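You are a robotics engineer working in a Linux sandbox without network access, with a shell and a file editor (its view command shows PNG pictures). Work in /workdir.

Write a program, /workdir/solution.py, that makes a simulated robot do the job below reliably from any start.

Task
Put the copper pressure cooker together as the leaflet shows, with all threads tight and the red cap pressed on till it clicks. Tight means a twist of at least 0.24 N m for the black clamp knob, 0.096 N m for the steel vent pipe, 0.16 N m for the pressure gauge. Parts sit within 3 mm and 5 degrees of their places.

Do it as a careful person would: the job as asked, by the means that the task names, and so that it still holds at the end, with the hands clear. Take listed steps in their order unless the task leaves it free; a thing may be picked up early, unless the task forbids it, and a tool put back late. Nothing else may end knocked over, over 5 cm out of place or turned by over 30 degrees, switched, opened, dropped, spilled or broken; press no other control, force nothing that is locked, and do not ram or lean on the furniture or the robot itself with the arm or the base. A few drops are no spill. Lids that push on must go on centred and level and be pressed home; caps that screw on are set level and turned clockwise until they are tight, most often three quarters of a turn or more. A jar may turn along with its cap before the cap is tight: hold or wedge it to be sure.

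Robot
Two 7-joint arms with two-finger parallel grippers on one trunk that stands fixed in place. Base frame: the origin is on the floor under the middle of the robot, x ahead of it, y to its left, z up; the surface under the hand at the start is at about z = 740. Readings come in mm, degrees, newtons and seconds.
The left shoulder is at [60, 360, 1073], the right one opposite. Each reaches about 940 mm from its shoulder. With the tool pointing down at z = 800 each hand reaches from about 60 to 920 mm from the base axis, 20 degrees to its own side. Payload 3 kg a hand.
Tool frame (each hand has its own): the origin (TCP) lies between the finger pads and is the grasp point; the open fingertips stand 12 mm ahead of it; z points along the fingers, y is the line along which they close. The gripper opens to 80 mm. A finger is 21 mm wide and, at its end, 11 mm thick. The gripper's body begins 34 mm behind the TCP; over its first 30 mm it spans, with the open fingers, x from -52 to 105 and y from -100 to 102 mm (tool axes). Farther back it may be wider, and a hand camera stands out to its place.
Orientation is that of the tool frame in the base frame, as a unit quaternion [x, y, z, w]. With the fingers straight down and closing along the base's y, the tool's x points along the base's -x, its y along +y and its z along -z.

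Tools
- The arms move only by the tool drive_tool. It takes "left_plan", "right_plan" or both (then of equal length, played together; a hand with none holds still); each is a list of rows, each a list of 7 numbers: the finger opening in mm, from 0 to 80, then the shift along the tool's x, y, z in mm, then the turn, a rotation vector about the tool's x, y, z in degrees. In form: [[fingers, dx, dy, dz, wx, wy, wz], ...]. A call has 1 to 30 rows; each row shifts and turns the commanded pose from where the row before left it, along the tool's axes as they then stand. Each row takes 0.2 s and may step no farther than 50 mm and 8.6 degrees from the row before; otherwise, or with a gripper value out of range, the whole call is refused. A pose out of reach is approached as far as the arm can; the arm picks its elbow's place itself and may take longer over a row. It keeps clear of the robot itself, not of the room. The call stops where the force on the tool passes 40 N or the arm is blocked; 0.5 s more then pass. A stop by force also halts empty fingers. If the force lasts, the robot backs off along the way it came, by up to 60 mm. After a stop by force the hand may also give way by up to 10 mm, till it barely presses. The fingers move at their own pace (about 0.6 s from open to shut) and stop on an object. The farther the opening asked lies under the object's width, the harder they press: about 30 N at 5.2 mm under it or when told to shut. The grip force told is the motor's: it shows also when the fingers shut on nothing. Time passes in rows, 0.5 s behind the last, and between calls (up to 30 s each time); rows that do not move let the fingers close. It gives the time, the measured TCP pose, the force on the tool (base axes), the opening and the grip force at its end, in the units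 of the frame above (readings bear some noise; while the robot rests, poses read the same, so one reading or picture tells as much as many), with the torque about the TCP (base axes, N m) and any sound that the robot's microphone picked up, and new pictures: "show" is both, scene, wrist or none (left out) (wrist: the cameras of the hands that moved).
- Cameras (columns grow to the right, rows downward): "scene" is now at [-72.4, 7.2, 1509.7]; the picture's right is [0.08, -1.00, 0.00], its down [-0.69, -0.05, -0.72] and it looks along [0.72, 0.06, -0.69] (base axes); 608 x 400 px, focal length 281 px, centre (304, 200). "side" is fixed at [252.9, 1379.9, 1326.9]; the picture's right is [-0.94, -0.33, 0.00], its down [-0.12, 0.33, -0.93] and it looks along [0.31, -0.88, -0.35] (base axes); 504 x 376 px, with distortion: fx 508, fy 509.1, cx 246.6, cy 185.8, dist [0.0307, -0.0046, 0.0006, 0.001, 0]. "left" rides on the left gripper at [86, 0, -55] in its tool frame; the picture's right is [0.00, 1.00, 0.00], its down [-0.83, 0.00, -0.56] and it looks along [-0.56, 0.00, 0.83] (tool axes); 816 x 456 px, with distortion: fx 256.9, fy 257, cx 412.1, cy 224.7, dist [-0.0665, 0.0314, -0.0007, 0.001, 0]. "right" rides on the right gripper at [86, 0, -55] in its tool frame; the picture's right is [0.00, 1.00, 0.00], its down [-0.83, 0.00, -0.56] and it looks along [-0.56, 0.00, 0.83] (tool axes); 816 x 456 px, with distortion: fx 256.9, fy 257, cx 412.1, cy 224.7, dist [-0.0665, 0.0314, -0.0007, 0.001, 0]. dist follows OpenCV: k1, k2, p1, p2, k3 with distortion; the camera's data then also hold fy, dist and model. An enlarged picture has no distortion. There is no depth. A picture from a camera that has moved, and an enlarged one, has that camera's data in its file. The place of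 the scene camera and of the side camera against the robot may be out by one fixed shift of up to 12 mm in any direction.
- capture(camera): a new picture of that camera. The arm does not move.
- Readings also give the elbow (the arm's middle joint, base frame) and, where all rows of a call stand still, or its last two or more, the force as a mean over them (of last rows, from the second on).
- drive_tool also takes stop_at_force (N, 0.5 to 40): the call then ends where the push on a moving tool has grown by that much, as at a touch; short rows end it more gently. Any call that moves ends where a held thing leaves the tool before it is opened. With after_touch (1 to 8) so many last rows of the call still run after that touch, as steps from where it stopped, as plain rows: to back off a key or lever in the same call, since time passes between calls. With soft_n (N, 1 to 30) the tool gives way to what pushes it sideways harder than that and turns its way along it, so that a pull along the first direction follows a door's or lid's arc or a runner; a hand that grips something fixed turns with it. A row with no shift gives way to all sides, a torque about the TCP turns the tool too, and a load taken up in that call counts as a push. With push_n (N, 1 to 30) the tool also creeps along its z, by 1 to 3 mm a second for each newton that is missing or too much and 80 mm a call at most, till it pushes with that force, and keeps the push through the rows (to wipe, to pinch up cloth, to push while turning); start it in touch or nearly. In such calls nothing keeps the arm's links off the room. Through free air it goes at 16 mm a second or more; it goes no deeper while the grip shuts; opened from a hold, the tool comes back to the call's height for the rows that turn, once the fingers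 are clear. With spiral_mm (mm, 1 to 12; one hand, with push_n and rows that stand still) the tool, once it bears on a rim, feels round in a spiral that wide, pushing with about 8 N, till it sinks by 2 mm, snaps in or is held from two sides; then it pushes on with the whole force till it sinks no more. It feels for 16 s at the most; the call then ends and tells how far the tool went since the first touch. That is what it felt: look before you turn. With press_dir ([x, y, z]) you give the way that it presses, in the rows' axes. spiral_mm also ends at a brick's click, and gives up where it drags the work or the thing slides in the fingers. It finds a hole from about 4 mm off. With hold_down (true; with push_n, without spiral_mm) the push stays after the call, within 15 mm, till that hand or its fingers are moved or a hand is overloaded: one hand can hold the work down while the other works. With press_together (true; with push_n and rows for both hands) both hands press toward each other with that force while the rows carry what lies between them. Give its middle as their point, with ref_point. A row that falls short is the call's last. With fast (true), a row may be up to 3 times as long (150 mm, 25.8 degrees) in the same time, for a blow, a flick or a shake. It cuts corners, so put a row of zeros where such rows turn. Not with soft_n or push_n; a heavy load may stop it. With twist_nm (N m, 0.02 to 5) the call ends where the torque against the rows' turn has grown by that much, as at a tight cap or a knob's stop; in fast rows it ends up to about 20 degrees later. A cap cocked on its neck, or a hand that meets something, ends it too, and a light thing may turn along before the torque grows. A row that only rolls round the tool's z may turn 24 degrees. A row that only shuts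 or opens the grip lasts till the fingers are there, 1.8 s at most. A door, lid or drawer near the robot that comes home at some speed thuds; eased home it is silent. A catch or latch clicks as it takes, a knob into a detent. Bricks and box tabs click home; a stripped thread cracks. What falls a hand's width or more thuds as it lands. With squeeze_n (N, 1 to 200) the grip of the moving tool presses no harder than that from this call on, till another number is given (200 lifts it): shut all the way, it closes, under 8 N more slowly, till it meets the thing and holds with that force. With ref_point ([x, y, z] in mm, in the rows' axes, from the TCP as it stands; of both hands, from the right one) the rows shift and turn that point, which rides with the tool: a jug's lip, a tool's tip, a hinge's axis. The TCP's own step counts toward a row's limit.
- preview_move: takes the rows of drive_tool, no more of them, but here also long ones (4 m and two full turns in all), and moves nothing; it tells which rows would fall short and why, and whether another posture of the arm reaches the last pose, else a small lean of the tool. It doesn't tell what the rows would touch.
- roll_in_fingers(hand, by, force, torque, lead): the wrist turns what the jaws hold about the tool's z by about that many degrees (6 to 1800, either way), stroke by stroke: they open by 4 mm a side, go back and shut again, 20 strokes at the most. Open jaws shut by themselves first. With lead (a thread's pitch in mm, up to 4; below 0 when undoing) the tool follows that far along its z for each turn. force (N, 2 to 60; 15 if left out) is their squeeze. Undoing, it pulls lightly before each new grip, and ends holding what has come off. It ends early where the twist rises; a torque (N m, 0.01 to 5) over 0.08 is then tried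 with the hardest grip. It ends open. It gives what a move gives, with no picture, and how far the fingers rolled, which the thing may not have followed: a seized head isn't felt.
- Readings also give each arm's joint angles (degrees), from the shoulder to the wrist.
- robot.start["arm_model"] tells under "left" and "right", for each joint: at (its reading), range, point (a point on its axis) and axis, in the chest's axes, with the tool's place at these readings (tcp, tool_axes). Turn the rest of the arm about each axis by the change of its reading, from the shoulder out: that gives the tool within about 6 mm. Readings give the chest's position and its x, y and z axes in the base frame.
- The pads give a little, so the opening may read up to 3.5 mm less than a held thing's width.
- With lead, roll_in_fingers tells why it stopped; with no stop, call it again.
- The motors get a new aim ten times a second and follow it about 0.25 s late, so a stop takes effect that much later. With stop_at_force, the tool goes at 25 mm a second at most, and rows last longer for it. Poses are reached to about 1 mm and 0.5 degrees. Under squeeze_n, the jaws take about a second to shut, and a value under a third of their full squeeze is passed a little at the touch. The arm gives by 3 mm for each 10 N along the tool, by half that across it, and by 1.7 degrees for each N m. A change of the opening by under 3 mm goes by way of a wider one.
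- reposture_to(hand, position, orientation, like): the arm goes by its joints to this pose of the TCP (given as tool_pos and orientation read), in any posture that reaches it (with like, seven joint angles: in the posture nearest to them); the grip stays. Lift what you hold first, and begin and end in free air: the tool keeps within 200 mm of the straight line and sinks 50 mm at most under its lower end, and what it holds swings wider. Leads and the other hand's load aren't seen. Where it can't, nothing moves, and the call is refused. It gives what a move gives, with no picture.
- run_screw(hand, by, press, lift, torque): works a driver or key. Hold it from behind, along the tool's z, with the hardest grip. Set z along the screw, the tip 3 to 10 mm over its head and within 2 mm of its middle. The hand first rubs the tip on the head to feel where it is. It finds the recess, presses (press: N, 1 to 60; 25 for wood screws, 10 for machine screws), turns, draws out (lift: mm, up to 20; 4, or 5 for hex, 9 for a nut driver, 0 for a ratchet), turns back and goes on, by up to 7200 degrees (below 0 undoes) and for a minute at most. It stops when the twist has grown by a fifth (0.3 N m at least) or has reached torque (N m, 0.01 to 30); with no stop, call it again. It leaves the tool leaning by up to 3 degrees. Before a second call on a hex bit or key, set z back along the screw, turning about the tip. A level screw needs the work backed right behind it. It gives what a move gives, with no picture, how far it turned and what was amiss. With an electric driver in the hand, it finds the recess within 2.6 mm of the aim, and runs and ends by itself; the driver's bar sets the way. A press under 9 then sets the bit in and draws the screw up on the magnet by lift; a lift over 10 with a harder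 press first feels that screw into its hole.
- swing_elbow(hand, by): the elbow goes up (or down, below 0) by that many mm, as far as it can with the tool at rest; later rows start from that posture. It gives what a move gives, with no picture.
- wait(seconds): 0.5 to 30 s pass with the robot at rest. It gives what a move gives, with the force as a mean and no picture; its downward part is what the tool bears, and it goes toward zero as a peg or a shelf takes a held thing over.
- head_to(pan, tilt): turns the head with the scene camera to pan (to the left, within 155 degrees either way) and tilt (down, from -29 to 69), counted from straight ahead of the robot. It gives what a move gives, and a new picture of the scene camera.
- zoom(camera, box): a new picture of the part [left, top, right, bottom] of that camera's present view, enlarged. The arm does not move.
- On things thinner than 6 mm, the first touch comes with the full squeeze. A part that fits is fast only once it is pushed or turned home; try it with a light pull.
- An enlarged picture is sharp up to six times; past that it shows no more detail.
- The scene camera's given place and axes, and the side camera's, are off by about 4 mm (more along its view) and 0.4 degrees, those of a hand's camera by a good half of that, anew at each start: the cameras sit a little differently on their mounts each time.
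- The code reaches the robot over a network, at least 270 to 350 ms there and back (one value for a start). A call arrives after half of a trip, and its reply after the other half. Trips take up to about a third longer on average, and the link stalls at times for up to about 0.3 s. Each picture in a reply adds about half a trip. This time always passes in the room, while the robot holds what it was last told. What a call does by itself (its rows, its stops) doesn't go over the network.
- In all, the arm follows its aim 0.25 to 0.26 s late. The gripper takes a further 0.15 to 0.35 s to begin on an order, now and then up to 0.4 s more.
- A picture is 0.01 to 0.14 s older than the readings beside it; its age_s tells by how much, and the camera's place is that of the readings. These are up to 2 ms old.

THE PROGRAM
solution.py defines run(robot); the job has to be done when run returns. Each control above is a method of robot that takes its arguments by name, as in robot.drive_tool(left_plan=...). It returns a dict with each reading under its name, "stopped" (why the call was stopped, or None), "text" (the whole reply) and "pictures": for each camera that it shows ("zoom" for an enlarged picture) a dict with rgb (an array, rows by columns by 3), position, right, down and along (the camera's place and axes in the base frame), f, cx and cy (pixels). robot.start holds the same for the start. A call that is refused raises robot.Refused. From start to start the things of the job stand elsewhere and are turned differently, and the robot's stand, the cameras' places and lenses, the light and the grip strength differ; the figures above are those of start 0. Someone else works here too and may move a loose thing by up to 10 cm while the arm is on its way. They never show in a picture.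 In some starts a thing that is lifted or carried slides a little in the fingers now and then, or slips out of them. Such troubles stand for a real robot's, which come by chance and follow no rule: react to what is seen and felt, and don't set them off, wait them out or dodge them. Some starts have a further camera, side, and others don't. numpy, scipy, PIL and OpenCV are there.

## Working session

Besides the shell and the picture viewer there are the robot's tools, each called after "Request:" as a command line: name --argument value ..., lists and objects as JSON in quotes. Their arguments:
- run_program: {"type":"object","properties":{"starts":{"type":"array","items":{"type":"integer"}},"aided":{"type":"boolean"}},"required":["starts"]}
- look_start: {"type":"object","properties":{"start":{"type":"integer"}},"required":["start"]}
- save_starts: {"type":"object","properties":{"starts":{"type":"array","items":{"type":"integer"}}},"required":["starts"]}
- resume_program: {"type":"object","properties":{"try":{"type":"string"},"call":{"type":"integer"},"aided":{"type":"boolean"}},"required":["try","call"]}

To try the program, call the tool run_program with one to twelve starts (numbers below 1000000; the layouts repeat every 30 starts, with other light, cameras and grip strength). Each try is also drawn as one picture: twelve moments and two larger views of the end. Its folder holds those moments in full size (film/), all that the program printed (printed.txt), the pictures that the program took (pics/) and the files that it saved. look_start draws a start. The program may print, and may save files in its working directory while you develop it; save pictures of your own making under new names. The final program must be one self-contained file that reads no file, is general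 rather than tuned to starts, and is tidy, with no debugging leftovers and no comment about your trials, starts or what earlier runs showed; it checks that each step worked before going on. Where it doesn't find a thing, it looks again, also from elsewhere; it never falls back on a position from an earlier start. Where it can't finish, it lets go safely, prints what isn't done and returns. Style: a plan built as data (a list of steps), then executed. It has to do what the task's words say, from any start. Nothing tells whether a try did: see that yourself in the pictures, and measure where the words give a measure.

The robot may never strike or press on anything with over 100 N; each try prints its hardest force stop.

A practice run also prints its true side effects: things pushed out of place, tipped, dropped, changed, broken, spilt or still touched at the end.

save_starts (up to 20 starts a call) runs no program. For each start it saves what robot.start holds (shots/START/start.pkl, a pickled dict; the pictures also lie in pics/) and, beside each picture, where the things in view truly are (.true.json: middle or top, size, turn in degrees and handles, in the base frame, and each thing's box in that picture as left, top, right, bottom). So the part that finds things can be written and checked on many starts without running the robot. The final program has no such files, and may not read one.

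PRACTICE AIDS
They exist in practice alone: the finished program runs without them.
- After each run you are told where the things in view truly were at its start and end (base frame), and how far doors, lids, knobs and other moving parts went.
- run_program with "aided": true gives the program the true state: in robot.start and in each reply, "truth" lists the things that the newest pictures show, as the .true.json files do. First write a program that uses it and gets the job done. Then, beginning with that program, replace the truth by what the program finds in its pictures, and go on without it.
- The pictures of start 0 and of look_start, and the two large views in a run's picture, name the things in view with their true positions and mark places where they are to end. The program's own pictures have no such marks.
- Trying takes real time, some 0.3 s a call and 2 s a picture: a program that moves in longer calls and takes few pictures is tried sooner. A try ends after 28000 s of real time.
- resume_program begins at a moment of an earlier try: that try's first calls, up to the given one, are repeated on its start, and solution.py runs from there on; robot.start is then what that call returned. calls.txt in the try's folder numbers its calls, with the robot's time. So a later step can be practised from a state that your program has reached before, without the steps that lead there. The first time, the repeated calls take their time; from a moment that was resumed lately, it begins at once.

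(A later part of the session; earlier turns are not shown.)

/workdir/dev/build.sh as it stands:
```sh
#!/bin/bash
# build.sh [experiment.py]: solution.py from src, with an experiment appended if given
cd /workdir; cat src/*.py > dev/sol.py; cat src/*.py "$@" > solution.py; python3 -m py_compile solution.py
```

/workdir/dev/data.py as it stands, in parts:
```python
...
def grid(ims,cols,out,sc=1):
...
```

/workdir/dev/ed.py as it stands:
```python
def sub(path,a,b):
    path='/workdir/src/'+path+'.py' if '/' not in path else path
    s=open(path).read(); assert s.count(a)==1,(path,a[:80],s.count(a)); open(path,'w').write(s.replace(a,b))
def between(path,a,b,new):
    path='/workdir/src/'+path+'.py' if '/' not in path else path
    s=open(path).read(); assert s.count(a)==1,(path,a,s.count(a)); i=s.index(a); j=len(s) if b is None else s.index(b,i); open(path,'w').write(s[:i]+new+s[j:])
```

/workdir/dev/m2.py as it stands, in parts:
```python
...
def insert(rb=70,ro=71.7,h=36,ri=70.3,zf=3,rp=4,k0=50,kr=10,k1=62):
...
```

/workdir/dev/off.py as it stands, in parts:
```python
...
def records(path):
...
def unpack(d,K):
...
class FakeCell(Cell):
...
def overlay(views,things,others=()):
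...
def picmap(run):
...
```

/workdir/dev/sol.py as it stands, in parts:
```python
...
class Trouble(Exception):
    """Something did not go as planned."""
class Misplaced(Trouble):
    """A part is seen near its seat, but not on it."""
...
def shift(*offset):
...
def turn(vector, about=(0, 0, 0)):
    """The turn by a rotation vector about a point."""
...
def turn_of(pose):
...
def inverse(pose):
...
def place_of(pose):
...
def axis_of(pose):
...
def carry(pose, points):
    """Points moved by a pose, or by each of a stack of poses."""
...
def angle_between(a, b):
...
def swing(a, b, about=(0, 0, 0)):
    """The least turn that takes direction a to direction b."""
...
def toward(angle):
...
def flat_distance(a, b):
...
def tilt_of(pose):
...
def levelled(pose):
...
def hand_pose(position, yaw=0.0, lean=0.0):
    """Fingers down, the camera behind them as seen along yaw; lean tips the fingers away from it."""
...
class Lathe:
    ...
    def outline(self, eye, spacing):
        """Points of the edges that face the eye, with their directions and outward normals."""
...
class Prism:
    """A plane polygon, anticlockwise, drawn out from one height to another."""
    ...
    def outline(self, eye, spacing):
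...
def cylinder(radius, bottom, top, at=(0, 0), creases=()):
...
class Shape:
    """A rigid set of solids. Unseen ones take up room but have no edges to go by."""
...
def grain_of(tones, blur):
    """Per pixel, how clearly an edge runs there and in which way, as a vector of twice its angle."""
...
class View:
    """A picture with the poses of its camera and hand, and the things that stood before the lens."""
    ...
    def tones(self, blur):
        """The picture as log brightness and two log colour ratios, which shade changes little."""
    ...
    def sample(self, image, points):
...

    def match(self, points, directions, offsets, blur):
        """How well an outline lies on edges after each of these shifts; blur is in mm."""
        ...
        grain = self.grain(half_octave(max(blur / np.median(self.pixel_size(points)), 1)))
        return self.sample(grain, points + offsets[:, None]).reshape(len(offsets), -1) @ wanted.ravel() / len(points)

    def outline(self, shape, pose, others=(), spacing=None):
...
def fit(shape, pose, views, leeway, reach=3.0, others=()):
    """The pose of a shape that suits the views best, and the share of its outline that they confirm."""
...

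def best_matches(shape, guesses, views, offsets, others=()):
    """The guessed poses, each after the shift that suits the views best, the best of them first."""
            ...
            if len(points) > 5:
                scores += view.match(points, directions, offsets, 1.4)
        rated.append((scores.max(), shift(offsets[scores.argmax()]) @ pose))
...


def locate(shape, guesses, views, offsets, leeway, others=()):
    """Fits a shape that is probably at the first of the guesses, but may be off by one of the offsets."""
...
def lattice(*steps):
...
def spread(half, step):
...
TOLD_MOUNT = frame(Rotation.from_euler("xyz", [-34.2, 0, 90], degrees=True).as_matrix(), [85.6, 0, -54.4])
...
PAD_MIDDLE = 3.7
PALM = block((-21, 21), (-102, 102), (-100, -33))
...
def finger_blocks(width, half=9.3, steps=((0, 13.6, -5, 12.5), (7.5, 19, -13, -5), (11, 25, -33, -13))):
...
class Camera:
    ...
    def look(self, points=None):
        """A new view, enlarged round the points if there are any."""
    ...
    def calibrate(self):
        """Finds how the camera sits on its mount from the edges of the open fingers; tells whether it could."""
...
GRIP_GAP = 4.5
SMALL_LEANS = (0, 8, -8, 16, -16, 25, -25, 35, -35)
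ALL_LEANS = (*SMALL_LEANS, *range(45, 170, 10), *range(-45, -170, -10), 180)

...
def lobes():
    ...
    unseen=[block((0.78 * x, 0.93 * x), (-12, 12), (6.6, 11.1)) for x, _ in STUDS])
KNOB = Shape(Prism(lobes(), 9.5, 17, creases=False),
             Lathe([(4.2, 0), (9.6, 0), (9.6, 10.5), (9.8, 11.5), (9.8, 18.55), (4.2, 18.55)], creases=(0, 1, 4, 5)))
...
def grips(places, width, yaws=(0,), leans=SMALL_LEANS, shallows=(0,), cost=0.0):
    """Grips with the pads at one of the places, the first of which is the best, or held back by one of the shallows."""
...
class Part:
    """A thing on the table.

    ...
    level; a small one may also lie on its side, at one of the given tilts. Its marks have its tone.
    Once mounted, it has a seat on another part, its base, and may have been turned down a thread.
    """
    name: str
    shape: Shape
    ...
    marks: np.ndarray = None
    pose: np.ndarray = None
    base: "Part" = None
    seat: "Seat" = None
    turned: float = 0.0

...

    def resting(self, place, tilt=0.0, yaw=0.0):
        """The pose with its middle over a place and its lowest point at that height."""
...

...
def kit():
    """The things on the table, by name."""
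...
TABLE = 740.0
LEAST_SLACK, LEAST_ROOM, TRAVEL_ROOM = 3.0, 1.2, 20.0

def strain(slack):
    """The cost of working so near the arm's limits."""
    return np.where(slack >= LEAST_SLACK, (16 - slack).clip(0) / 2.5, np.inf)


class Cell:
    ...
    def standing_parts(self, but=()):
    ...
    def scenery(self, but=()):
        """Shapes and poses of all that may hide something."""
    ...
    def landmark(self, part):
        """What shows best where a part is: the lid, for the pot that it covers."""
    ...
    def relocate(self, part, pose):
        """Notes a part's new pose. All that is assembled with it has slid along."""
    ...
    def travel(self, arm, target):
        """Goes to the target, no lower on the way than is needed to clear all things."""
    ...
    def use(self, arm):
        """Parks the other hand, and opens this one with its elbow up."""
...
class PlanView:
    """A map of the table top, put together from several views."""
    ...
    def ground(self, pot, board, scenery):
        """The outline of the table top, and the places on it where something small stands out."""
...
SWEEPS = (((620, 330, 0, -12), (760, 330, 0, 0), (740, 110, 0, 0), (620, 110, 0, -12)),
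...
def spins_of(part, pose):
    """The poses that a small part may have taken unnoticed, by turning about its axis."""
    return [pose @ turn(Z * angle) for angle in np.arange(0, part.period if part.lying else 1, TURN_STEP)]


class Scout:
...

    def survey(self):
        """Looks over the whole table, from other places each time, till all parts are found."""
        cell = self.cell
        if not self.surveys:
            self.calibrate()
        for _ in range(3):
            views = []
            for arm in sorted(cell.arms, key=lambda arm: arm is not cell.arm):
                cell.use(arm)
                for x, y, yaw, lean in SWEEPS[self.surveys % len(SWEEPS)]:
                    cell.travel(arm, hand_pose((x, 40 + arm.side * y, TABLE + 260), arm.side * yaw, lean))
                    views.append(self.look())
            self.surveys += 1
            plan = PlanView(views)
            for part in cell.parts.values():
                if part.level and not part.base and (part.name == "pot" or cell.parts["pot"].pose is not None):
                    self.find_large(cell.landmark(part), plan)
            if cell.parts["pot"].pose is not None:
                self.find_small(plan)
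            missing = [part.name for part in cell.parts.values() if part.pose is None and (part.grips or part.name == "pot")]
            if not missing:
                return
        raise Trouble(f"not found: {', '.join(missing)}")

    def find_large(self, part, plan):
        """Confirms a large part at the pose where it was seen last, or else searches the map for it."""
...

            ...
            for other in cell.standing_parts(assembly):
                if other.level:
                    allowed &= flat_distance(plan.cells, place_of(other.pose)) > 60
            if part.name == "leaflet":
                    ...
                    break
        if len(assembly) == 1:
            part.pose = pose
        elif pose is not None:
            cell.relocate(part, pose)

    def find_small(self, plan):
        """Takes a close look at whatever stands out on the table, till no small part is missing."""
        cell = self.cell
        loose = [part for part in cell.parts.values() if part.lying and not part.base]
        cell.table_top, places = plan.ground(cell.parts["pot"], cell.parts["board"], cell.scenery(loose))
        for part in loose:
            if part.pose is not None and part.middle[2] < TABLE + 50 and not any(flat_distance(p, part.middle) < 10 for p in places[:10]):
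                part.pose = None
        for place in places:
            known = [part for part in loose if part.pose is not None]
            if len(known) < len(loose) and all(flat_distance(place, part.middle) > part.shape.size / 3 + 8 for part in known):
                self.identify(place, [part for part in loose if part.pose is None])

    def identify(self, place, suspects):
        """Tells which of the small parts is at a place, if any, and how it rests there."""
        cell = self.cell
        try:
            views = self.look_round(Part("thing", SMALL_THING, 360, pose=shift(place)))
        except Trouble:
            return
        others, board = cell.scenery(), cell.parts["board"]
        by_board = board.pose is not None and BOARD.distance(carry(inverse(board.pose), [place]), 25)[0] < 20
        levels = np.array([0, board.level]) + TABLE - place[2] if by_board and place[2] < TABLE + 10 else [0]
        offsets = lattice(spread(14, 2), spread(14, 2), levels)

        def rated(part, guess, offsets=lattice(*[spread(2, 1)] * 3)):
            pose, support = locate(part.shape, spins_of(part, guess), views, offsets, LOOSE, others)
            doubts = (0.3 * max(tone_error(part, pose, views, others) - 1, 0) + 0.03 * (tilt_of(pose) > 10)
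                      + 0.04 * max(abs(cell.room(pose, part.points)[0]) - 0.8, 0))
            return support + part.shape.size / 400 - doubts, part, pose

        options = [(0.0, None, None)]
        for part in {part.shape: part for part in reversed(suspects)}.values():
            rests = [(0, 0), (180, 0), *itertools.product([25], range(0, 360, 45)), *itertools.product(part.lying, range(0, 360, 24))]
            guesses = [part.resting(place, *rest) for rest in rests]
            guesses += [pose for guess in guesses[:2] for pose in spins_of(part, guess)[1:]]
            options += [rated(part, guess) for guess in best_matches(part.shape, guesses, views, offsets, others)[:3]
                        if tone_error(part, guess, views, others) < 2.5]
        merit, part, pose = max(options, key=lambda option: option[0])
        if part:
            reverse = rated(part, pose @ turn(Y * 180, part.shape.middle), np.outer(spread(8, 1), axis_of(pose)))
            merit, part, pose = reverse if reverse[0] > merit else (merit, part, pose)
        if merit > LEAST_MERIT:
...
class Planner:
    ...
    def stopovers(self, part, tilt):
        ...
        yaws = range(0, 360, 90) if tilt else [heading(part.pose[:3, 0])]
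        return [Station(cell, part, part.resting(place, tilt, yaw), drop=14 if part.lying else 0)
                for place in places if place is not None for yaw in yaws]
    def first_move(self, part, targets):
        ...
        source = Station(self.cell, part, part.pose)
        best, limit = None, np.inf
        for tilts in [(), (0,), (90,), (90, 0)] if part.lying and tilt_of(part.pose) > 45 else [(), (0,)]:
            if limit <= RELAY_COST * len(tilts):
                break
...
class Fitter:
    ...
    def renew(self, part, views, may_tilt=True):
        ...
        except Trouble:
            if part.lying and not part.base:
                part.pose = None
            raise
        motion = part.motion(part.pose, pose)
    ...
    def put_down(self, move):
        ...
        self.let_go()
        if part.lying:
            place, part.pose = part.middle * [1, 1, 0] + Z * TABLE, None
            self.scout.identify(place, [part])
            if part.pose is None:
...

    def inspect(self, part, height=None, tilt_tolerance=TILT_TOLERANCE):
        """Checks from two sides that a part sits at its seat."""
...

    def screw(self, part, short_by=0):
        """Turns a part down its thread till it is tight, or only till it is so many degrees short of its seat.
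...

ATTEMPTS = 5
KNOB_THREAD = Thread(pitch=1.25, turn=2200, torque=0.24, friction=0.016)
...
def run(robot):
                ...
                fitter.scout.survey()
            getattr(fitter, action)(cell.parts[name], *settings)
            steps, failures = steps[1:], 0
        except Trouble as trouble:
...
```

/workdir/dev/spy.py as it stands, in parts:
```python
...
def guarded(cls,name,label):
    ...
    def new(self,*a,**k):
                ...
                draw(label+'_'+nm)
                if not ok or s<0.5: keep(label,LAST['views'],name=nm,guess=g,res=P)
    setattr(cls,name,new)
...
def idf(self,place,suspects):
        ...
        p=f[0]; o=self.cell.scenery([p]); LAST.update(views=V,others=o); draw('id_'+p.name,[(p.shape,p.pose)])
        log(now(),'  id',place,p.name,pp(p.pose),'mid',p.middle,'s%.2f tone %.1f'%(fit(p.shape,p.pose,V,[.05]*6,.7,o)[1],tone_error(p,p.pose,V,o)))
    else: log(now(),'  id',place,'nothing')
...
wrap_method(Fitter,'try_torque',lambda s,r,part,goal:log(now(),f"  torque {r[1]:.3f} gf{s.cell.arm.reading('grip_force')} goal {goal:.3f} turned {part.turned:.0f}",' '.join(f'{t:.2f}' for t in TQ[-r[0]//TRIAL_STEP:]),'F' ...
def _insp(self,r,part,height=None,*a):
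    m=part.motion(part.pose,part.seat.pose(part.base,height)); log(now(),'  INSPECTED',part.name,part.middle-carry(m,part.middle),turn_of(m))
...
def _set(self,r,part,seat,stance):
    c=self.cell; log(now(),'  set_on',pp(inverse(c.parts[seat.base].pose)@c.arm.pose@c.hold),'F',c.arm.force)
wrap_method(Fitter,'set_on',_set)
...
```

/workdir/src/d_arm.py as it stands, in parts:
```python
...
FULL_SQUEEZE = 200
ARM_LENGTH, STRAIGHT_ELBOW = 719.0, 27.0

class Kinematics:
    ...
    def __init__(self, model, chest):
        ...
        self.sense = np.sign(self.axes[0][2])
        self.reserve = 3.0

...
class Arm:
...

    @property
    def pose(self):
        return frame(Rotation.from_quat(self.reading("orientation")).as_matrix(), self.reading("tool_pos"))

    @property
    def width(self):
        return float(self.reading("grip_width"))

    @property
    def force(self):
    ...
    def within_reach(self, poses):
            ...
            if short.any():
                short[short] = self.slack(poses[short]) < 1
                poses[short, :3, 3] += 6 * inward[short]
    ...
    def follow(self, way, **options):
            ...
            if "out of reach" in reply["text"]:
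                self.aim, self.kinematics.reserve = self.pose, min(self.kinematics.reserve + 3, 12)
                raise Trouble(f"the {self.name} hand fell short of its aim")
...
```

View /workdir/v/a.jpg

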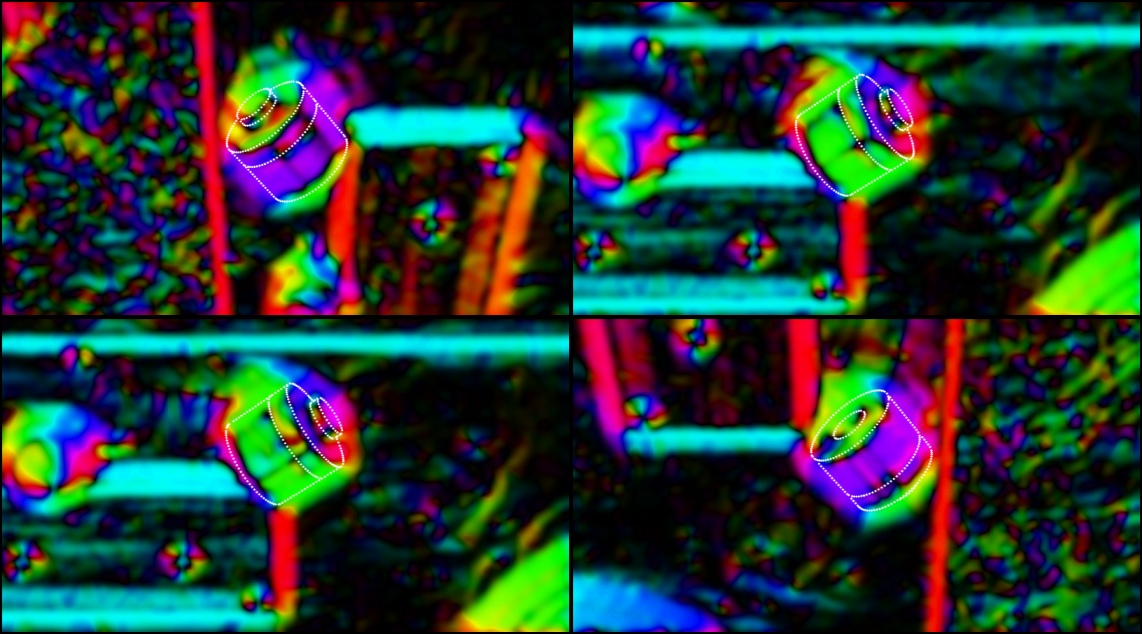

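```bash
cd /workdir && cat > /tmp/w.py <<'E'
import sys; sys.path.insert(0,'/workdir/dev')
from off import *
import sol
cases=[]
for f in sorted(glob.glob('runs/027_start*/views.pkl')):
    R=[r for r in records(f) if r['tag']=='identify']
    for r in R:
        got=[n for n in r['suspects'] if r['poses'].get(n) is not None]
        if '_start4/' in f and r['n'] in (35,141): got=['weight']; r['poses']['weight']=[q for q in R if q['n']==155][0]['poses']['weight']
        if got and (tilt_of(r['poses'][got[0]])>5 or 'pipe' in got[0]): cases.append((f[14:16],r,got[0]))
def grain2(self,blur,k):
    return np.pad(grain_of(self.tones(0.6*blur)-k*self.tones(1.7*blur),blur)[3:-3,3:-3],((3,3),(3,3),(0,0)))
for f,r,name in cases:
    c=FakeCell(r['poses']); w=c.parts[name]; P=w.pose; w.pose=None; V=[unpack(d,c.parts) for d in r['views']]; o=c.scenery(); place=r['place']
    lv=[0] if place[2]>745 else [0,7.6]
    rests = [(0, 0), (180, 0), *itertools.product([25], range(0, 360, 45)), *itertools.product(w.lying, range(0, 360, 20))]
    G=[w.resting(place,*x) for x in rests]; G+=[p for g in G[:2] for p in spins_of(w,g)[1:]]
    O=[[v.outline(w.shape,g,o,spacing=w.shape.size/30) for v in V] for g in G]
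    out=[]
    for blur,step,k in ((1.4,2,0),(1.0,2,0),(0.7,1.4,0),(1.4,2,1),(1.0,2,1),(1.0,1.4,1),(0.7,1.4,1)):
        offsets=lattice(spread(14,step),spread(14,step),np.array([0,7.6])+740-place[2])
        View.grain=functools.lru_cache(4)(lambda s,b,k=k:grain2(s,b,k))
        S=np.array([sum(v.match(*e,offsets,blur) for v,e in zip(V,E)) for E in O])
        ok=np.array([angle_between(axis_of(g),axis_of(P))<22 and np.linalg.norm(carry(g,w.shape.middle)+offsets[s.argmax()]-carry(P,w.shape.middle))<4.5 for g,s in zip(G,S)])
        m=S.max(1); out.append('%d(%.2f)'%((m>m[ok].max()).sum(),m[ok].max()-m[~ok].max()) if ok.any() else 'X')
    print(f,r['n'],name,'T%.0f'%tilt_of(P),*out,flush=True)
E
python3 /tmp/w.py
```

```text
0/ 50 vent pipe T0 0(0.31) 0(0.40) 0(0.52) 0(0.29) 0(0.31) 0(0.36) 0(0.32)
1/ 31 first knob T9 0(0.14) 0(0.17) 0(0.14) 0(0.17) 0(0.16) 0(0.16) 0(0.20)
1/ 56 vent pipe T0 0(0.36) 0(0.45) 0(0.53) 0(0.36) 0(0.45) 0(0.43) 0(0.43)
17 47 gauge T180 0(0.85) 0(0.88) 0(1.01) 0(0.73) 0(0.80) 0(0.86) 0(0.88)
17 52 vent pipe T0 0(0.38) 0(0.44) 0(0.54) 0(0.35) 0(0.42) 0(0.48) 0(0.45)
17 728 gauge T74 0(0.25) 0(0.26) 0(0.20) 0(0.22) 0(0.30) 0(0.28) 0(0.34)
2/ 39 weight T26 0(0.47) 0(0.52) 0(0.62) 0(0.31) 0(0.46) 0(0.45) 0(0.56)
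2/ 52 vent pipe T0 0(0.23) 0(0.31) 0(0.44) 0(0.31) 0(0.40) 0(0.45) 0(0.47)
2/ 642 vent pipe T0 0(0.34) 0(0.47) 0(0.46) 0(0.42) 0(0.50) 0(0.48) 0(0.49)
3/ 119 vent pipe T0 0(0.34) 0(0.45) 0(0.57) 0(0.36) 0(0.42) 0(0.43) 0(0.45)
4/ 35 weight T89 9(-0.12) 0(0.07) 0(0.32) 0(0.00) 0(0.21) 0(0.26) 0(0.25)
4/ 43 cap T28 0(0.22) 0(0.32) 0(0.42) 0(0.02) 0(0.09) 0(0.10) 0(0.16)
4/ 49 vent pipe T0 0(0.19) 0(0.22) 0(0.47) 0(0.22) 0(0.24) 0(0.38) 0(0.41)
4/ 141 weight T89 8(-0.18) 3(-0.11) 0(0.10) 3(-0.07) 0(0.07) 0(0.07) 0(0.19)
4/ 155 weight T89 X X X X X X X
5/ 52 vent pipe T0 0(0.28) 0(0.45) 0(0.38) 0(0.38) 0(0.47) 0(0.38) 0(0.37)
6/ 31 first knob T8 0(0.16) 0(0.17) 0(0.24) 0(0.19) 0(0.23) 0(0.20) 0(0.26)
6/ 52 vent pipe T0 0(0.28) 0(0.40) 0(0.46) 0(0.34) 0(0.44) 0(0.41) 0(0.48)
7/ 52 vent pipe T0 0(0.38) 0(0.49) 0(0.64) 0(0.39) 0(0.47) 0(0.49) 0(0.55)
```

```bash
cd /workdir/dev && cat > _e.py <<'E'
from ed import *
sub('c_vision','def best_matches(shape, guesses, views, offsets, others=()):','def best_matches(shape, guesses, views, offsets, others=(), blur=1.1):')
sub('c_vision','offsets, 1.4)','offsets, blur)')
sub('i_scout','lattice(spread(14, 2), spread(14, 2), levels)','lattice(spread(17, 1.4), spread(17, 1.4), levels)')
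sub('i_scout','range(0, 360, 24)','range(0, 360, 20)')
sub('i_scout','best_matches(part.shape, guesses, views, offsets, others)[:3]','best_matches(part.shape, guesses, views, offsets, others, 0.7)[:4]')
E
python3 _e.py; rm _e.py; cd ..; dev/build.sh; cat > /tmp/h.py <<'E'
import sys; sys.path.insert(0,'/workdir/dev')
from off import *
import json
pm=picmap('027_start5')
for c in (305,306,307,308,312,390,394):
    if c in pm: print(c,pm[c])
E
python3 /tmp/h.py; ls runs/027_start5/d03[0-1]* runs/027_start5/d039*; python3 dev/mont.py v/a.jpg 2 0.8 runs/027_start5/d0308_hold* runs/027_start5/d0390_hold* $(ls runs/027_start5/d0*hold_second* | head -1) $(ls runs/027_start5/d0*hold_first* | head -1)
```

```text
308 /workdir/runs/027_start5/pics/346_zoom.json
312 /workdir/runs/027_start5/pics/350_zoom.json
390 /workdir/runs/027_start5/pics/433_zoom.json
394 /workdir/runs/027_start5/pics/437_zoom.json
runs/027_start5/d0301_track_second_knob.jpg
runs/027_start5/d0308_hold_second_knob.jpg
runs/027_start5/d0311_track_lid.jpg
runs/027_start5/d0312_hold_second_knob.jpg
runs/027_start5/d0315_track_lid.jpg
runs/027_start5/d0316_hold_second_knob.jpg
runs/027_start5/d0390_hold_second_knob.jpg
runs/027_start5/d0393_track_lid.jpg
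runs/027_start5/d0394_hold_second_knob.jpg
runs/027_start5/d0397_track_lid.jpg
runs/027_start5/d0398_hold_second_knob.jpg
```

View /workdir/v/a.jpg

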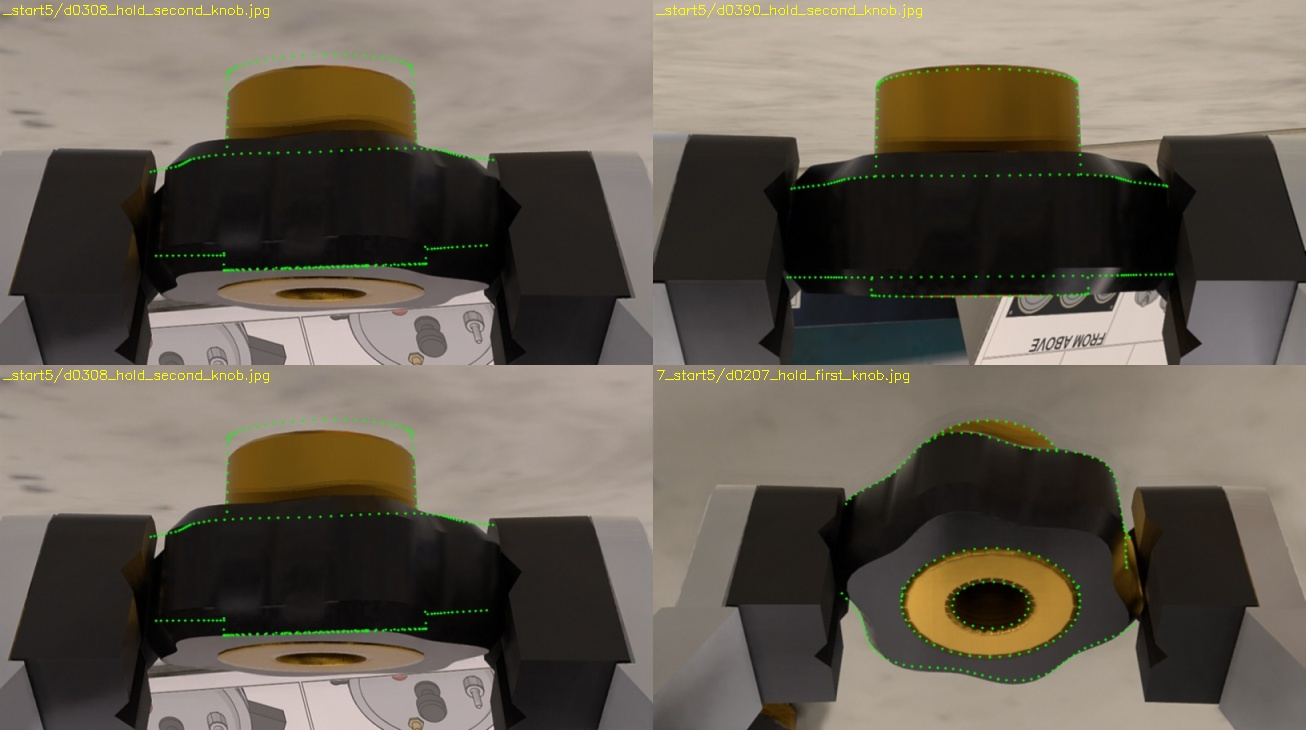

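```bash
cd /workdir/dev && cat > _e.py <<'E'
from ed import *
sub('f_parts','KNOB = Shape(Prism(lobes(), 9.5, 17, creases=False),','KNOB = Shape(Prism(lobes(), 9.5, 17, creases=False), Prism(0.88 * lobes(), 7.8, 18.4),')
E
python3 _e.py; rm _e.py; cd ..; dev/build.sh; grep -h "calib\|move .*knob" runs/027_start5/log.txt | cut -c1-120; cat > /tmp/h.py <<'E'
import sys; sys.path.insert(0,'/workdir/dev')
from off import *
import json,re
from PIL import Image
import sol
pm=picmap('027_start5'); L=open('runs/027_start5/log.txt').read()
M=[np.array(m.split(),float) for m in re.findall(r'calib True \[(.*?)\]',L)]
K=kit(); k=K['first knob']; ims=[]
for c,arm,leans,w in ((308,1,(25,-25),34.1),(390,1,(35,-35,25,-25),35),(207,0,(0,),34)):
    j=json.load(open(pm[c])); j['rgb']=np.array(Image.open(pm[c].replace('.json','.png')).convert('RGB'))
    if c==308: print({a:b for a,b in j.items() if a!='rgb'})
    mount=TOLD_MOUNT.copy(); mount[:3,3]=M[arm]
    v=View(dict(rgb=j['rgb'],f=j['f'],cx=j['cx'],cy=j['cy']),mount,np.eye(4),[(Shape(*finger_blocks(w),PALM),np.eye(4))])
    res=[]
    for lean in leans:
        for sh in (0,4.5):
            H=inverse(grips([(0,0,16)],35,leans=(lean,),shallows=(sh,))[0].pose)
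            G=[turn(Y * a, Z * PAD_MIDDLE) @ h for a in (0, -7, 7, -14, 14, -22, 22) for h in spins_of(k,H@turn(Z*0))]
            P,s=locate(k.shape,G,[v],lattice(spread(10, 2), [0], spread(10, 2)), (1.5, 0.7, 1.5, 1.5, 3, 3))
            print(c,lean,sh,'%.2f'%s,carry(P,k.shape.middle)-carry(H,k.shape.middle),turn_of(swing(axis_of(H),axis_of(P)))); res.append((s,P))
    ims+=overlay([v],[(k.shape,max(res,key=lambda r:r[0])[1])])
grid(ims,2,'v/a.jpg',.8)
E
python3 /tmp/h.py
```

```text
[6s c5 cpu1]   calib True [ 86.5   0.2 -53.5]
[14s c10 cpu1]   calib True [ 86.9  -1.8 -59.1]
[444s c193 cpu104]   move first knob r0/0s165(1) w35.8 at [740.1  43.6 853.2]
[659s c296 cpu127]   move second knob l25/25s45(7) w35.8 at [ 739.2 -176.3  853.2]
[854s c380 cpu162]   move second knob r35/35s150(7) w35.8 at [ 740.6 -175.8  852.4]
{'position': [617.2, 289.9, 801.9], 'right': [0.5259, 0.8506, 0.0036], 'down': [0.4348, -0.2725, 0.8583], 'along': [0.731, -0.4498, -0.5131], 'f': 1226.5, 'cx': 409.3, 'cy': -178.6, 'age_s': 0.022}
308 25 0 0.49 [-1.13 -0.7  -2.76] [-1.56  5.65  0.73]
308 25 4.5 0.41 [-4.45 -0.18 -4.88] [ 0.43  7.57 -0.2 ]
308 -25 0 0.31 [ 0.05 -0.05  0.6 ] [ 0.42 -0.04  0.19]
308 -25 4.5 0.32 [ 0.12 -0.16  0.04] [-0.23  2.   -0.11]
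390 35 0 0.73 [ 0.8  -0.16 -1.6 ] [ 0.26  0.33 -0.19]
390 35 4.5 0.74 [ 0.87 -0.15 -6.2 ] [ 0.3   0.14 -0.21]
390 -35 0 0.37 [-0.31 -0.31  0.37] [ 0.17 -0.33  0.12]
390 -35 4.5 0.32 [-0.17 -0.06  0.11] [-0.24  0.35 -0.17]
390 25 0 0.58 [-0.92  0.19 -0.18] [ 0.07  3.52 -0.03]
390 25 4.5 0.78 [ 2.12 -0.17 -7.21] [ 0.29  9.2  -0.14]
390 -25 0 0.32 [ 0.08  0.41 -0.04] [0.29 0.9  0.13]
390 -25 4.5 0.37 [-3.61  0.28  4.3 ] [-0.09 20.8  -0.04]
207 0 0 0.88 [-0.21  1.83  4.85] [ 0.27 -0.52 -0.  ]
207 0 4.5 0.89 [0.06 1.83 0.16] [ 0.23 -0.37 -0.  ]
```

```bash
cd /workdir && sed -i 's/((308,1,(25,-25),34.1),(390,1,(35,-35,25,-25),35),(207,0,(0,),34))/((308,0,(25,),34.1),(390,1,(35,25),35),(207,1,(0,),34))/' /tmp/h.py && python3 /tmp/h.py | tail -8
```

```text
308 25 0 0.58 [ 1.52 -0.35 -0.78] [ 0.22  1.37 -0.1 ]
308 25 4.5 0.48 [-1.96 -0.44 -0.32] [ 0.89  1.97 -0.42]
390 35 0 0.73 [ 0.8  -0.16 -1.6 ] [ 0.26  0.33 -0.19]
390 35 4.5 0.74 [ 0.87 -0.15 -6.2 ] [ 0.3   0.14 -0.21]
390 25 0 0.58 [-0.92  0.19 -0.18] [ 0.07  3.52 -0.03]
390 25 4.5 0.78 [ 2.12 -0.17 -7.21] [ 0.29  9.2  -0.14]
207 0 0 0.91 [ 0.37 -0.09 -0.87] [ 0.01 -0.38 -0.  ]
207 0 4.5 0.90 [ 0.18 -0.07 -5.22] [-0.09 -0.43  0.  ]
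```

View /workdir/v/a.jpg

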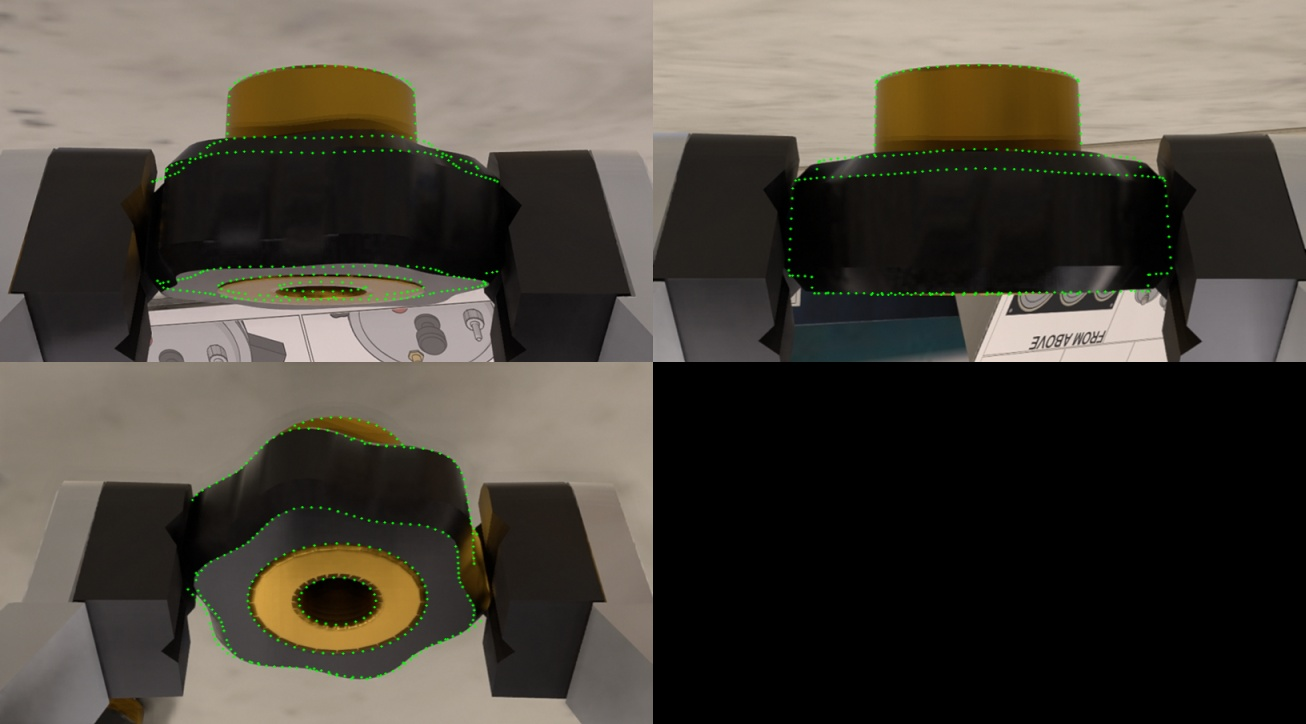

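```bash
cd /workdir/dev && cat > _e.py <<'E'
from ed import *
sub('f_parts','''    Once mounted, it has a seat on another part, its base, and may have been turned down a thread.
''','''    Once mounted, it has a seat on another part, its base, and may have been turned down a thread.
    While it is lost, it has no pose but a last one.
''')
sub('f_parts','''    pose: np.ndarray = None
    base: "Part"''','''    pose: np.ndarray = None
    last: np.ndarray = None
    base: "Part"''')
sub('f_parts','''    def resting(self, place''','''    @property
    def small(self):
        return self.level is None

    def lose(self):
        self.last = self.last if self.pose is None else self.pose
        self.pose = self.base = None

    def resting(self, place''')
sub('i_scout','part.period if part.lying else 1','part.period if part.small else 1')
between('i_scout','    def survey(self)','    def find_large','''    def survey(self):
        """Looks over the whole table for all parts, from other places than the time before."""
        cell, views = self.cell, []
        if not self.surveys:
            self.calibrate()
        for arm in sorted(cell.arms, key=lambda arm: arm is not cell.arm):
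            cell.use(arm)
            for x, y, yaw, lean in SWEEPS[self.surveys % len(SWEEPS)]:
                cell.travel(arm, hand_pose((x, 40 + arm.side * y, TABLE + 260), arm.side * yaw, lean))
                views.append(self.look())
        self.surveys += 1
        plan, pot = PlanView(views), cell.parts["pot"]
        for part in cell.parts.values():
            if not part.small and not part.base and (part is pot or pot.pose is not None):
                self.find_large(cell.landmark(part), plan)
        if pot.pose is not None:
            self.find_small(plan)
        missing = [part.name for part in cell.parts.values() if part.pose is None and (part.grips or part is pot)]
        if missing:
            raise Trouble(f"not found: {', '.join(missing)}")

''')
sub('i_scout','''                if other.level:
''','''                if not other.small:
''')
between('i_scout','''        if len(assembly) == 1:''','    def identify','''        if len(assembly) == 1:
            part.lose()
            part.pose = self.find_fallen(part) if pose is None and part.seat else pose
        elif pose is not None:
            cell.relocate(part, pose)

    def find_fallen(self, part):
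        """The pose of a large part that has come down on something, below where it was last; None if it isn't there."""
        middle, others = carry(part.last, part.shape.middle), self.cell.scenery()
        column = Part(part.name, Shape(cylinder(part.radius + 20, 0, 170)), 360, pose=shift(*middle[:2], TABLE))
        views = self.look_round(column)
        slants = [Z * 0, *[tilt * toward(way) for tilt in (8, 16, 26) for way in range(0, 360, 45)]]
        guesses = [turn(slant + Z * yaw, middle) @ levelled(part.last) for slant in slants for yaw in ([0] if part.round else [0, -8, 8])]
        levels = np.arange(TABLE, TABLE + 135, 3) - part.last[2, 3]
        offsets = lattice(spread(24, 3), spread(24, 3), levels)
        fits = [fit(part.shape, guess, views, LOOSE, 4, others) for guess in best_matches(part.shape, guesses, views, offsets, others, 2)[:6]]
        pose, support = max(fits, key=lambda found: found[1] * (tone_error(part, found[0], views, others) < 2.2))
        return pose if support > LEAST_SUPPORT + 0.1 else None

    def find_small(self, plan):
        """Takes a close look at whatever stands out on the table, and then over the cooker, till no small part is missing."""
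        cell, lid = self.cell, self.cell.parts["lid"]
        loose = [part for part in cell.parts.values() if part.small and not part.base]
        cell.table_top, places = plan.ground(cell.parts["pot"], cell.parts["board"], cell.scenery(loose))
        for part in loose:
            if part.pose is not None and part.middle[2] < TABLE + 50 and not any(flat_distance(p, part.middle) < 10 for p in places[:10]):
                part.lose()
        places = [place_of(part.last) for part in loose if part.pose is None and part.seat and part.last[2, 3] > TABLE + 50] + places
        if lid.base:
            places += [carry(lid.pose, spot) for spot in lattice(spread(66, 33), spread(66, 33), [18]) if flat_distance(spot, 0) < 80]
        for place in places:
            known = [part for part in loose if part.pose is not None]
            if len(known) < len(loose) and all(flat_distance(place, part.middle) > part.shape.size / 3 + 8 for part in known):
                self.identify(place, [part for part in loose if part.pose is None])

''')
sub('j_planner','drop=14 if part.lying else 0','drop=14 * part.small')
sub('j_planner','if part.lying and tilt_of','if part.small and tilt_of')
sub('j_planner','''            part.pose = None
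            raise''','''            part.lose()
            raise''')
sub('k_fitter','''            if part.lying and not part.base:
                part.pose = None
''','''            if part.small and not part.base:
                part.lose()
''')
sub('k_fitter','''        if part.lying:
            place, part.pose = part.middle * [1, 1, 0] + Z * TABLE, None
''','''        if part.small:
            place = part.middle * [1, 1, 0] + Z * TABLE
            part.lose()
''')
between('k_fitter','    def inspect','    def screw','''    def fault(self, part, height=None):
        """Tells how a part is off its seat, if it is. One that is not yet home may stand as high as that, and a little aslant."""
        base, home = self.cell.parts[part.seat.base], part.seat.place[2]
        level = np.clip((inverse(base.pose) @ part.pose)[2, 3], home, height or home)
        motion = part.motion(part.pose, part.seat.pose(base, level))
        miss, angle = carry(motion, part.middle) - part.middle, np.linalg.norm(turn_of(motion))
        centred_by_post = part.small and flat_distance(miss, 0) < 4.5
        distance = abs(miss[2]) if centred_by_post else np.linalg.norm(miss)
        if distance > TOLERANCE or angle > (2 * TILT_TOLERANCE if height else TILT_TOLERANCE):
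            return f"the {part.name} is {distance:.1f} mm and {angle:.1f} degrees off its place"

    def inspect(self, part, height=None):
        """Checks from two sides that a part sits at its seat."""
        views = self.scout.look_round(part, also_wide=True)
        self.renew_base(part.base, part, views)
        try:
            part.pose = self.scout.track(part, views)
        except Trouble:
            part.lose()
            raise
        if self.fault(part, height):
            raise Misplaced(self.fault(part, height))

    def mount(self, part, seat):
        """Puts a part on its seat, unless it is there already."""
        cell, base, part.seat = self.cell, self.cell.parts[seat.base], seat
        if not part.base:
            twins = [other for other in cell.standing_parts() if other.shape is part.shape and not other.base]
            nearest = min(twins, key=lambda twin: flat_distance(twin.middle, place_of(seat.pose(base))))
            part.pose, nearest.pose = nearest.pose, part.pose
        if not part.base and self.fault(part, seat.rest):
            if seat.blind:
                self.renew_base(base, part, self.scout.look_round(base, also_wide=True))
            target = Station(cell, part, seat.pose(base, seat.rest), seat.drop, 3.0 if seat.thread else 0.0)
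            stance = self.fetch(part, [target]).stances[1]
            self.set_on(part, seat, stance)
            self.let_go()
            part.pose = part.motion(part.pose, seat.pose(base, seat.rest)) @ part.pose
            part.turned = min(stance.stroke, FIRST_TURN)
        part.base = base
        try:
            self.inspect(part, seat.rest)
        except Misplaced as fault:
            if self.planner.cheapest(part.grips, [Station(cell, part, part.pose)]).arm:
                part.base = None
                raise
            self.faults.append(f"{fault}, where the fingers can't get at it")

''')
sub('k_fitter','''        if part:
            part.pose = None
''','''        if part:
            part.lose()
''')
sub('l_plan','''            getattr(fitter, action)(cell.parts[name], *settings)
''','''            part = cell.parts[name]
            if action != "mount" and not part.base:
                fitter.mount(part, part.seat)
            getattr(fitter, action)(part, *settings)
''')
sub('l_plan','ATTEMPTS = 5','ATTEMPTS = 6')
sub('c_vision','''        return self.sample(grain, points + offsets[:, None]).reshape(len(offsets), -1) @ wanted.ravel() / len(points)
''','''        return np.concatenate([self.sample(grain, points + batch[:, None]).reshape(len(batch), -1) @ wanted.ravel()
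                               for batch in np.array_split(offsets, len(offsets) // 1500 + 1)]) / len(points)
''')
sub('../dev/spy.py','''def _insp(self,r,part,height=None,*a):''','''def _insp(self,r,part,height=None):''')
sub('../dev/spy.py',"if not ok or s<0.5: keep","if not ok or s<0.5 or label=='hold': keep")
E
python3 _e.py; rm _e.py; cd ..; dev/build.sh; grep -n "\.lying\|\.level\|pose = None\|None$" src/*.py | grep -v "^src/f_parts" | cut -c1-170
```

```text
src/b_solids.py:90:        self.corners, self.levels, self.creases = np.array(corners, float), (bottom, top), creases
src/b_solids.py:106:        for level, up in zip(self.levels, (-1, 1)):
src/b_solids.py:111:        count = int(np.ceil(np.ptp(self.levels) / spacing))
src/b_solids.py:112:        heights = self.levels[0] + np.ptp(self.levels) * (np.arange(count) + 0.5) / count
src/b_solids.py:128:                  & (height > self.levels[0]) & (height < self.levels[1])).any(axis=0)
src/b_solids.py:129:        for level in self.levels:
src/b_solids.py:136:        beyond = np.maximum(self.levels[0] - points[:, 2], points[:, 2] - self.levels[1])
src/b_solids.py:142:        walls = [rim + Z * z for z in np.linspace(*self.levels, int(np.ceil(np.ptp(self.levels) / spacing)) + 1)]
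src/b_solids.py:145:        return np.concatenate(walls + [np.c_[grid, np.full(len(grid), z)] for z in self.levels])
src/d_arm.py:85:            raise Trouble(f"{control} was refused: {refusal}") from None
src/g_cell.py:24:        self.table_top = self.arm = self.load = self.hold = None
src/h_plan_view.py:45:                           for tones, weight in self.layers(part.level + height))
src/h_plan_view.py:47:                                                   lambda edge: np.abs(edge[:, 2] - part.level) < 7)
src/h_plan_view.py:66:        heights = 0.5 + board.level * on_board
src/h_plan_view.py:89:        return table_top, [self.cells[cell] + Z * board.level * on_board[cell]
src/i_scout.py:102:            return max(fits, key=lambda item: item[0])[1] if fits else None
src/i_scout.py:104:        pose = None if part.pose is None else confirm([part.pose], SLIDING)
src/i_scout.py:135:        return pose if support > LEAST_SUPPORT + 0.1 else None
src/i_scout.py:162:        levels = np.array([0, board.level]) + TABLE - place[2] if by_board and place[2] < TABLE + 10 else [0]
src/i_scout.py:173:            rests = [(0, 0), (180, 0), *itertools.product([25], range(0, 360, 45)), *itertools.product(part.lying, range(0, 360, 20))]
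src/j_planner.py:15:    hand: np.ndarray = None
src/j_planner.py:49:    arm: Arm = None
src/j_planner.py:50:    grip: Grip = None
src/j_planner.py:84:        return places[np.where(room > 12, merit, -np.inf).argmax()] if room.max() > 12 else None
src/k_fitter.py:77:            cell.load.pose, cell.load = arm.pose @ cell.hold, None
src/k_fitter.py:202:                part.base = None
```

```bash
cd /workdir && python3 - <<'E'
s=open('dev/spy.py').read()
s=s.replace('''def _insp(self,r,part,height=None):
    m=part.motion(part.pose,part.seat.pose(part.base,height)); log(now(),'  INSPECTED',part.name,part.middle-carry(m,part.middle),turn_of(m))''','''def truth(part,pose=None):
    T=SPY['cell'].link.readings.get('truth')
    if not T: return ''
    T=T['things'] if isinstance(T,dict) else T
    mid=carry(part.pose if pose is None else pose,part.shape.middle*Z); c=[t for t in T if part.name.split()[-1] in t['name']]
    if not c: return ' (no truth)'
    t=min(c,key=lambda t:np.linalg.norm(mid-t['centre'])); return f" TRUE {part.name} {t['centre']} y{t['yaw']} T{t['tilt']} err{mid-t['centre']}"
def _insp(self,r,part,height=None):
    m=part.motion(part.pose,part.seat.pose(part.base,height)); log(now(),'  INSPECTED',part.name,part.middle-carry(m,part.middle),turn_of(m),truth(part),truth(part.base))''')
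s=s.replace('''    c=self.cell; log(now(),'  set_on',pp(inverse(c.parts[seat.base].pose)@c.arm.pose@c.hold),'F',c.arm.force)''','''    c=self.cell; log(now(),'  set_on',pp(inverse(c.parts[seat.base].pose)@c.arm.pose@c.hold),'F',c.arm.force,truth(part,c.arm.pose@c.hold) if stance.drop else '',truth(c.parts[seat.base]) if stance.drop else '')
wrap_method(Arm,'stir',lambda s,r,radius,*a:log(now(),'  STIR',radius,pp(s.pose@SPY['cell'].hold),s.force))
wrap_method(Scout,'find_fallen',lambda s,r,part:log(now(),'  fallen',part.name,pp(r),truth(part,r) if r is not None else ''))''')
s=s.replace("tone_error(p,p.pose,V,o)))","tone_error(p,p.pose,V,o)),truth(p))")
open('dev/spy.py','w').write(s)
E
dev/build.sh dev/spy.py; python3 dev/mock.py 7 5 > /tmp/a.txt & python3 dev/mock.py 17 4 > /tmp/b.txt; wait; cat /tmp/a.txt /tmp/b.txt
```

```text
7 [776. -31.] 100s |tri l35/35(10) >[810. 468.]T0 l8/8d40(32) |ins r25/25(9) |rin l0/0d2(3) |lid r8/8(2) |fir l0/0s165(1) Sl0s240(4) |sec l25/25s45(11) Sr0s240(4) |ven l0/0s105(2) Sl0s105(7) |cap r0/0(1) Pr0(0) |gau r25/25s90(5) Sr25s90(11) |wei l0/0(0)
5 [740. -66.] 57s |tri l16/16d46(40) |ins r16/16(2) |rin l0/0d2(2) |lid r0/0(1) |fir l0/0s165(1) Sl0s240(4) |sec l25/25s45(9) Sr0s240(4) |ven l0/0s105(2) Sl0s105(7) |cap r0/0(1) Pr0(0) |gau r8/8s150(2) Sr8s150(6) |wei r8/8(3)
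17 [740. 146.] 146s |tri l16/16d46(39) |ins r35/35(9) >[738. -72.]T0 l8/8(1) |rin l0/0d2(2) |lid r25/25(3) |fir l0/0s165(1) Sl0s240(3) |sec l0/0s165(1) Sl0s240(4) |ven l0/0s105(2) Sl0s105(7) |cap l0/0(1) Pl0(0) |gau l65/25(11) >[630. 504.]T90 l45/45s60(8) Sl0s240(4) |wei l0/0(0)
4 [776.  40.] 84s |tri l8/8d40(34) |ins !!no hand can move the insert from where it is |rin l0/0d2(2) |lid r16/16(3) |fir l0/0s165(1) Sl0s240(4) |sec l16/16s60(5) Sr0s240(4) |ven l0/0s105(2) Sl0s105(7) |cap l20/8(3) Pl0(0) |gau l16/16s60(5) Sl25s105(11) |wei r45/45(9)
```

```bash
cd /workdir/dev && cat > _e.py <<'E'
from ed import *
sub('d_arm','self.reserve = 3.0','self.reserve = 0.0')
sub('d_arm','reserve + 3, 12)','reserve + 3, 9)')
sub('d_arm','self.slack(poses[short]) < 1','self.slack(poses[short]) < LEAST_SLACK')
sub('d_arm','ARM_LENGTH, STRAIGHT_ELBOW = 719.0, 27.0','ARM_LENGTH, STRAIGHT_ELBOW, LEAST_SLACK = 719.0, 27.0, 3.0')
sub('g_cell','LEAST_SLACK, LEAST_ROOM, TRAVEL_ROOM = 3.0, 1.2, 20.0','LEAST_ROOM, TRAVEL_ROOM = 1.2, 20.0')
sub('g_cell','(16 - slack).clip(0) / 2.5','(18 - slack).clip(0) / 2.5')
sub('f_parts','''25, -25, 35, -35)
ALL_LEANS = (*SMALL_LEANS, *range(45, 170, 10), *range(-45, -170, -10), 180)''','''25, -25, 35, -35, 45, -45)
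ALL_LEANS = (*SMALL_LEANS, *range(55, 170, 10), *range(-55, -170, -10), 180)''')
sub('j_planner','''        best, limit = None, np.inf
''','''        best, limit, least = None, np.inf, min(self.cheapest(part.grips, [target]).cost for target in targets)
''')
sub('j_planner','if limit <= RELAY_COST * len(tilts):','if limit <= least + RELAY_COST * len(tilts):')
E
python3 _e.py; rm _e.py; cd ..; dev/build.sh; python3 dev/mock.py 7 5 8 9 10 11 12 13 > /tmp/a.txt & python3 dev/mock.py 17 4 14 15 16 18 19 > /tmp/b.txt; wait; cat /tmp/a.txt /tmp/b.txt
```

```text
Still running in the background as job /tmp/bash_jobs.1000/1ce6d049f057 (pid 6595).
```

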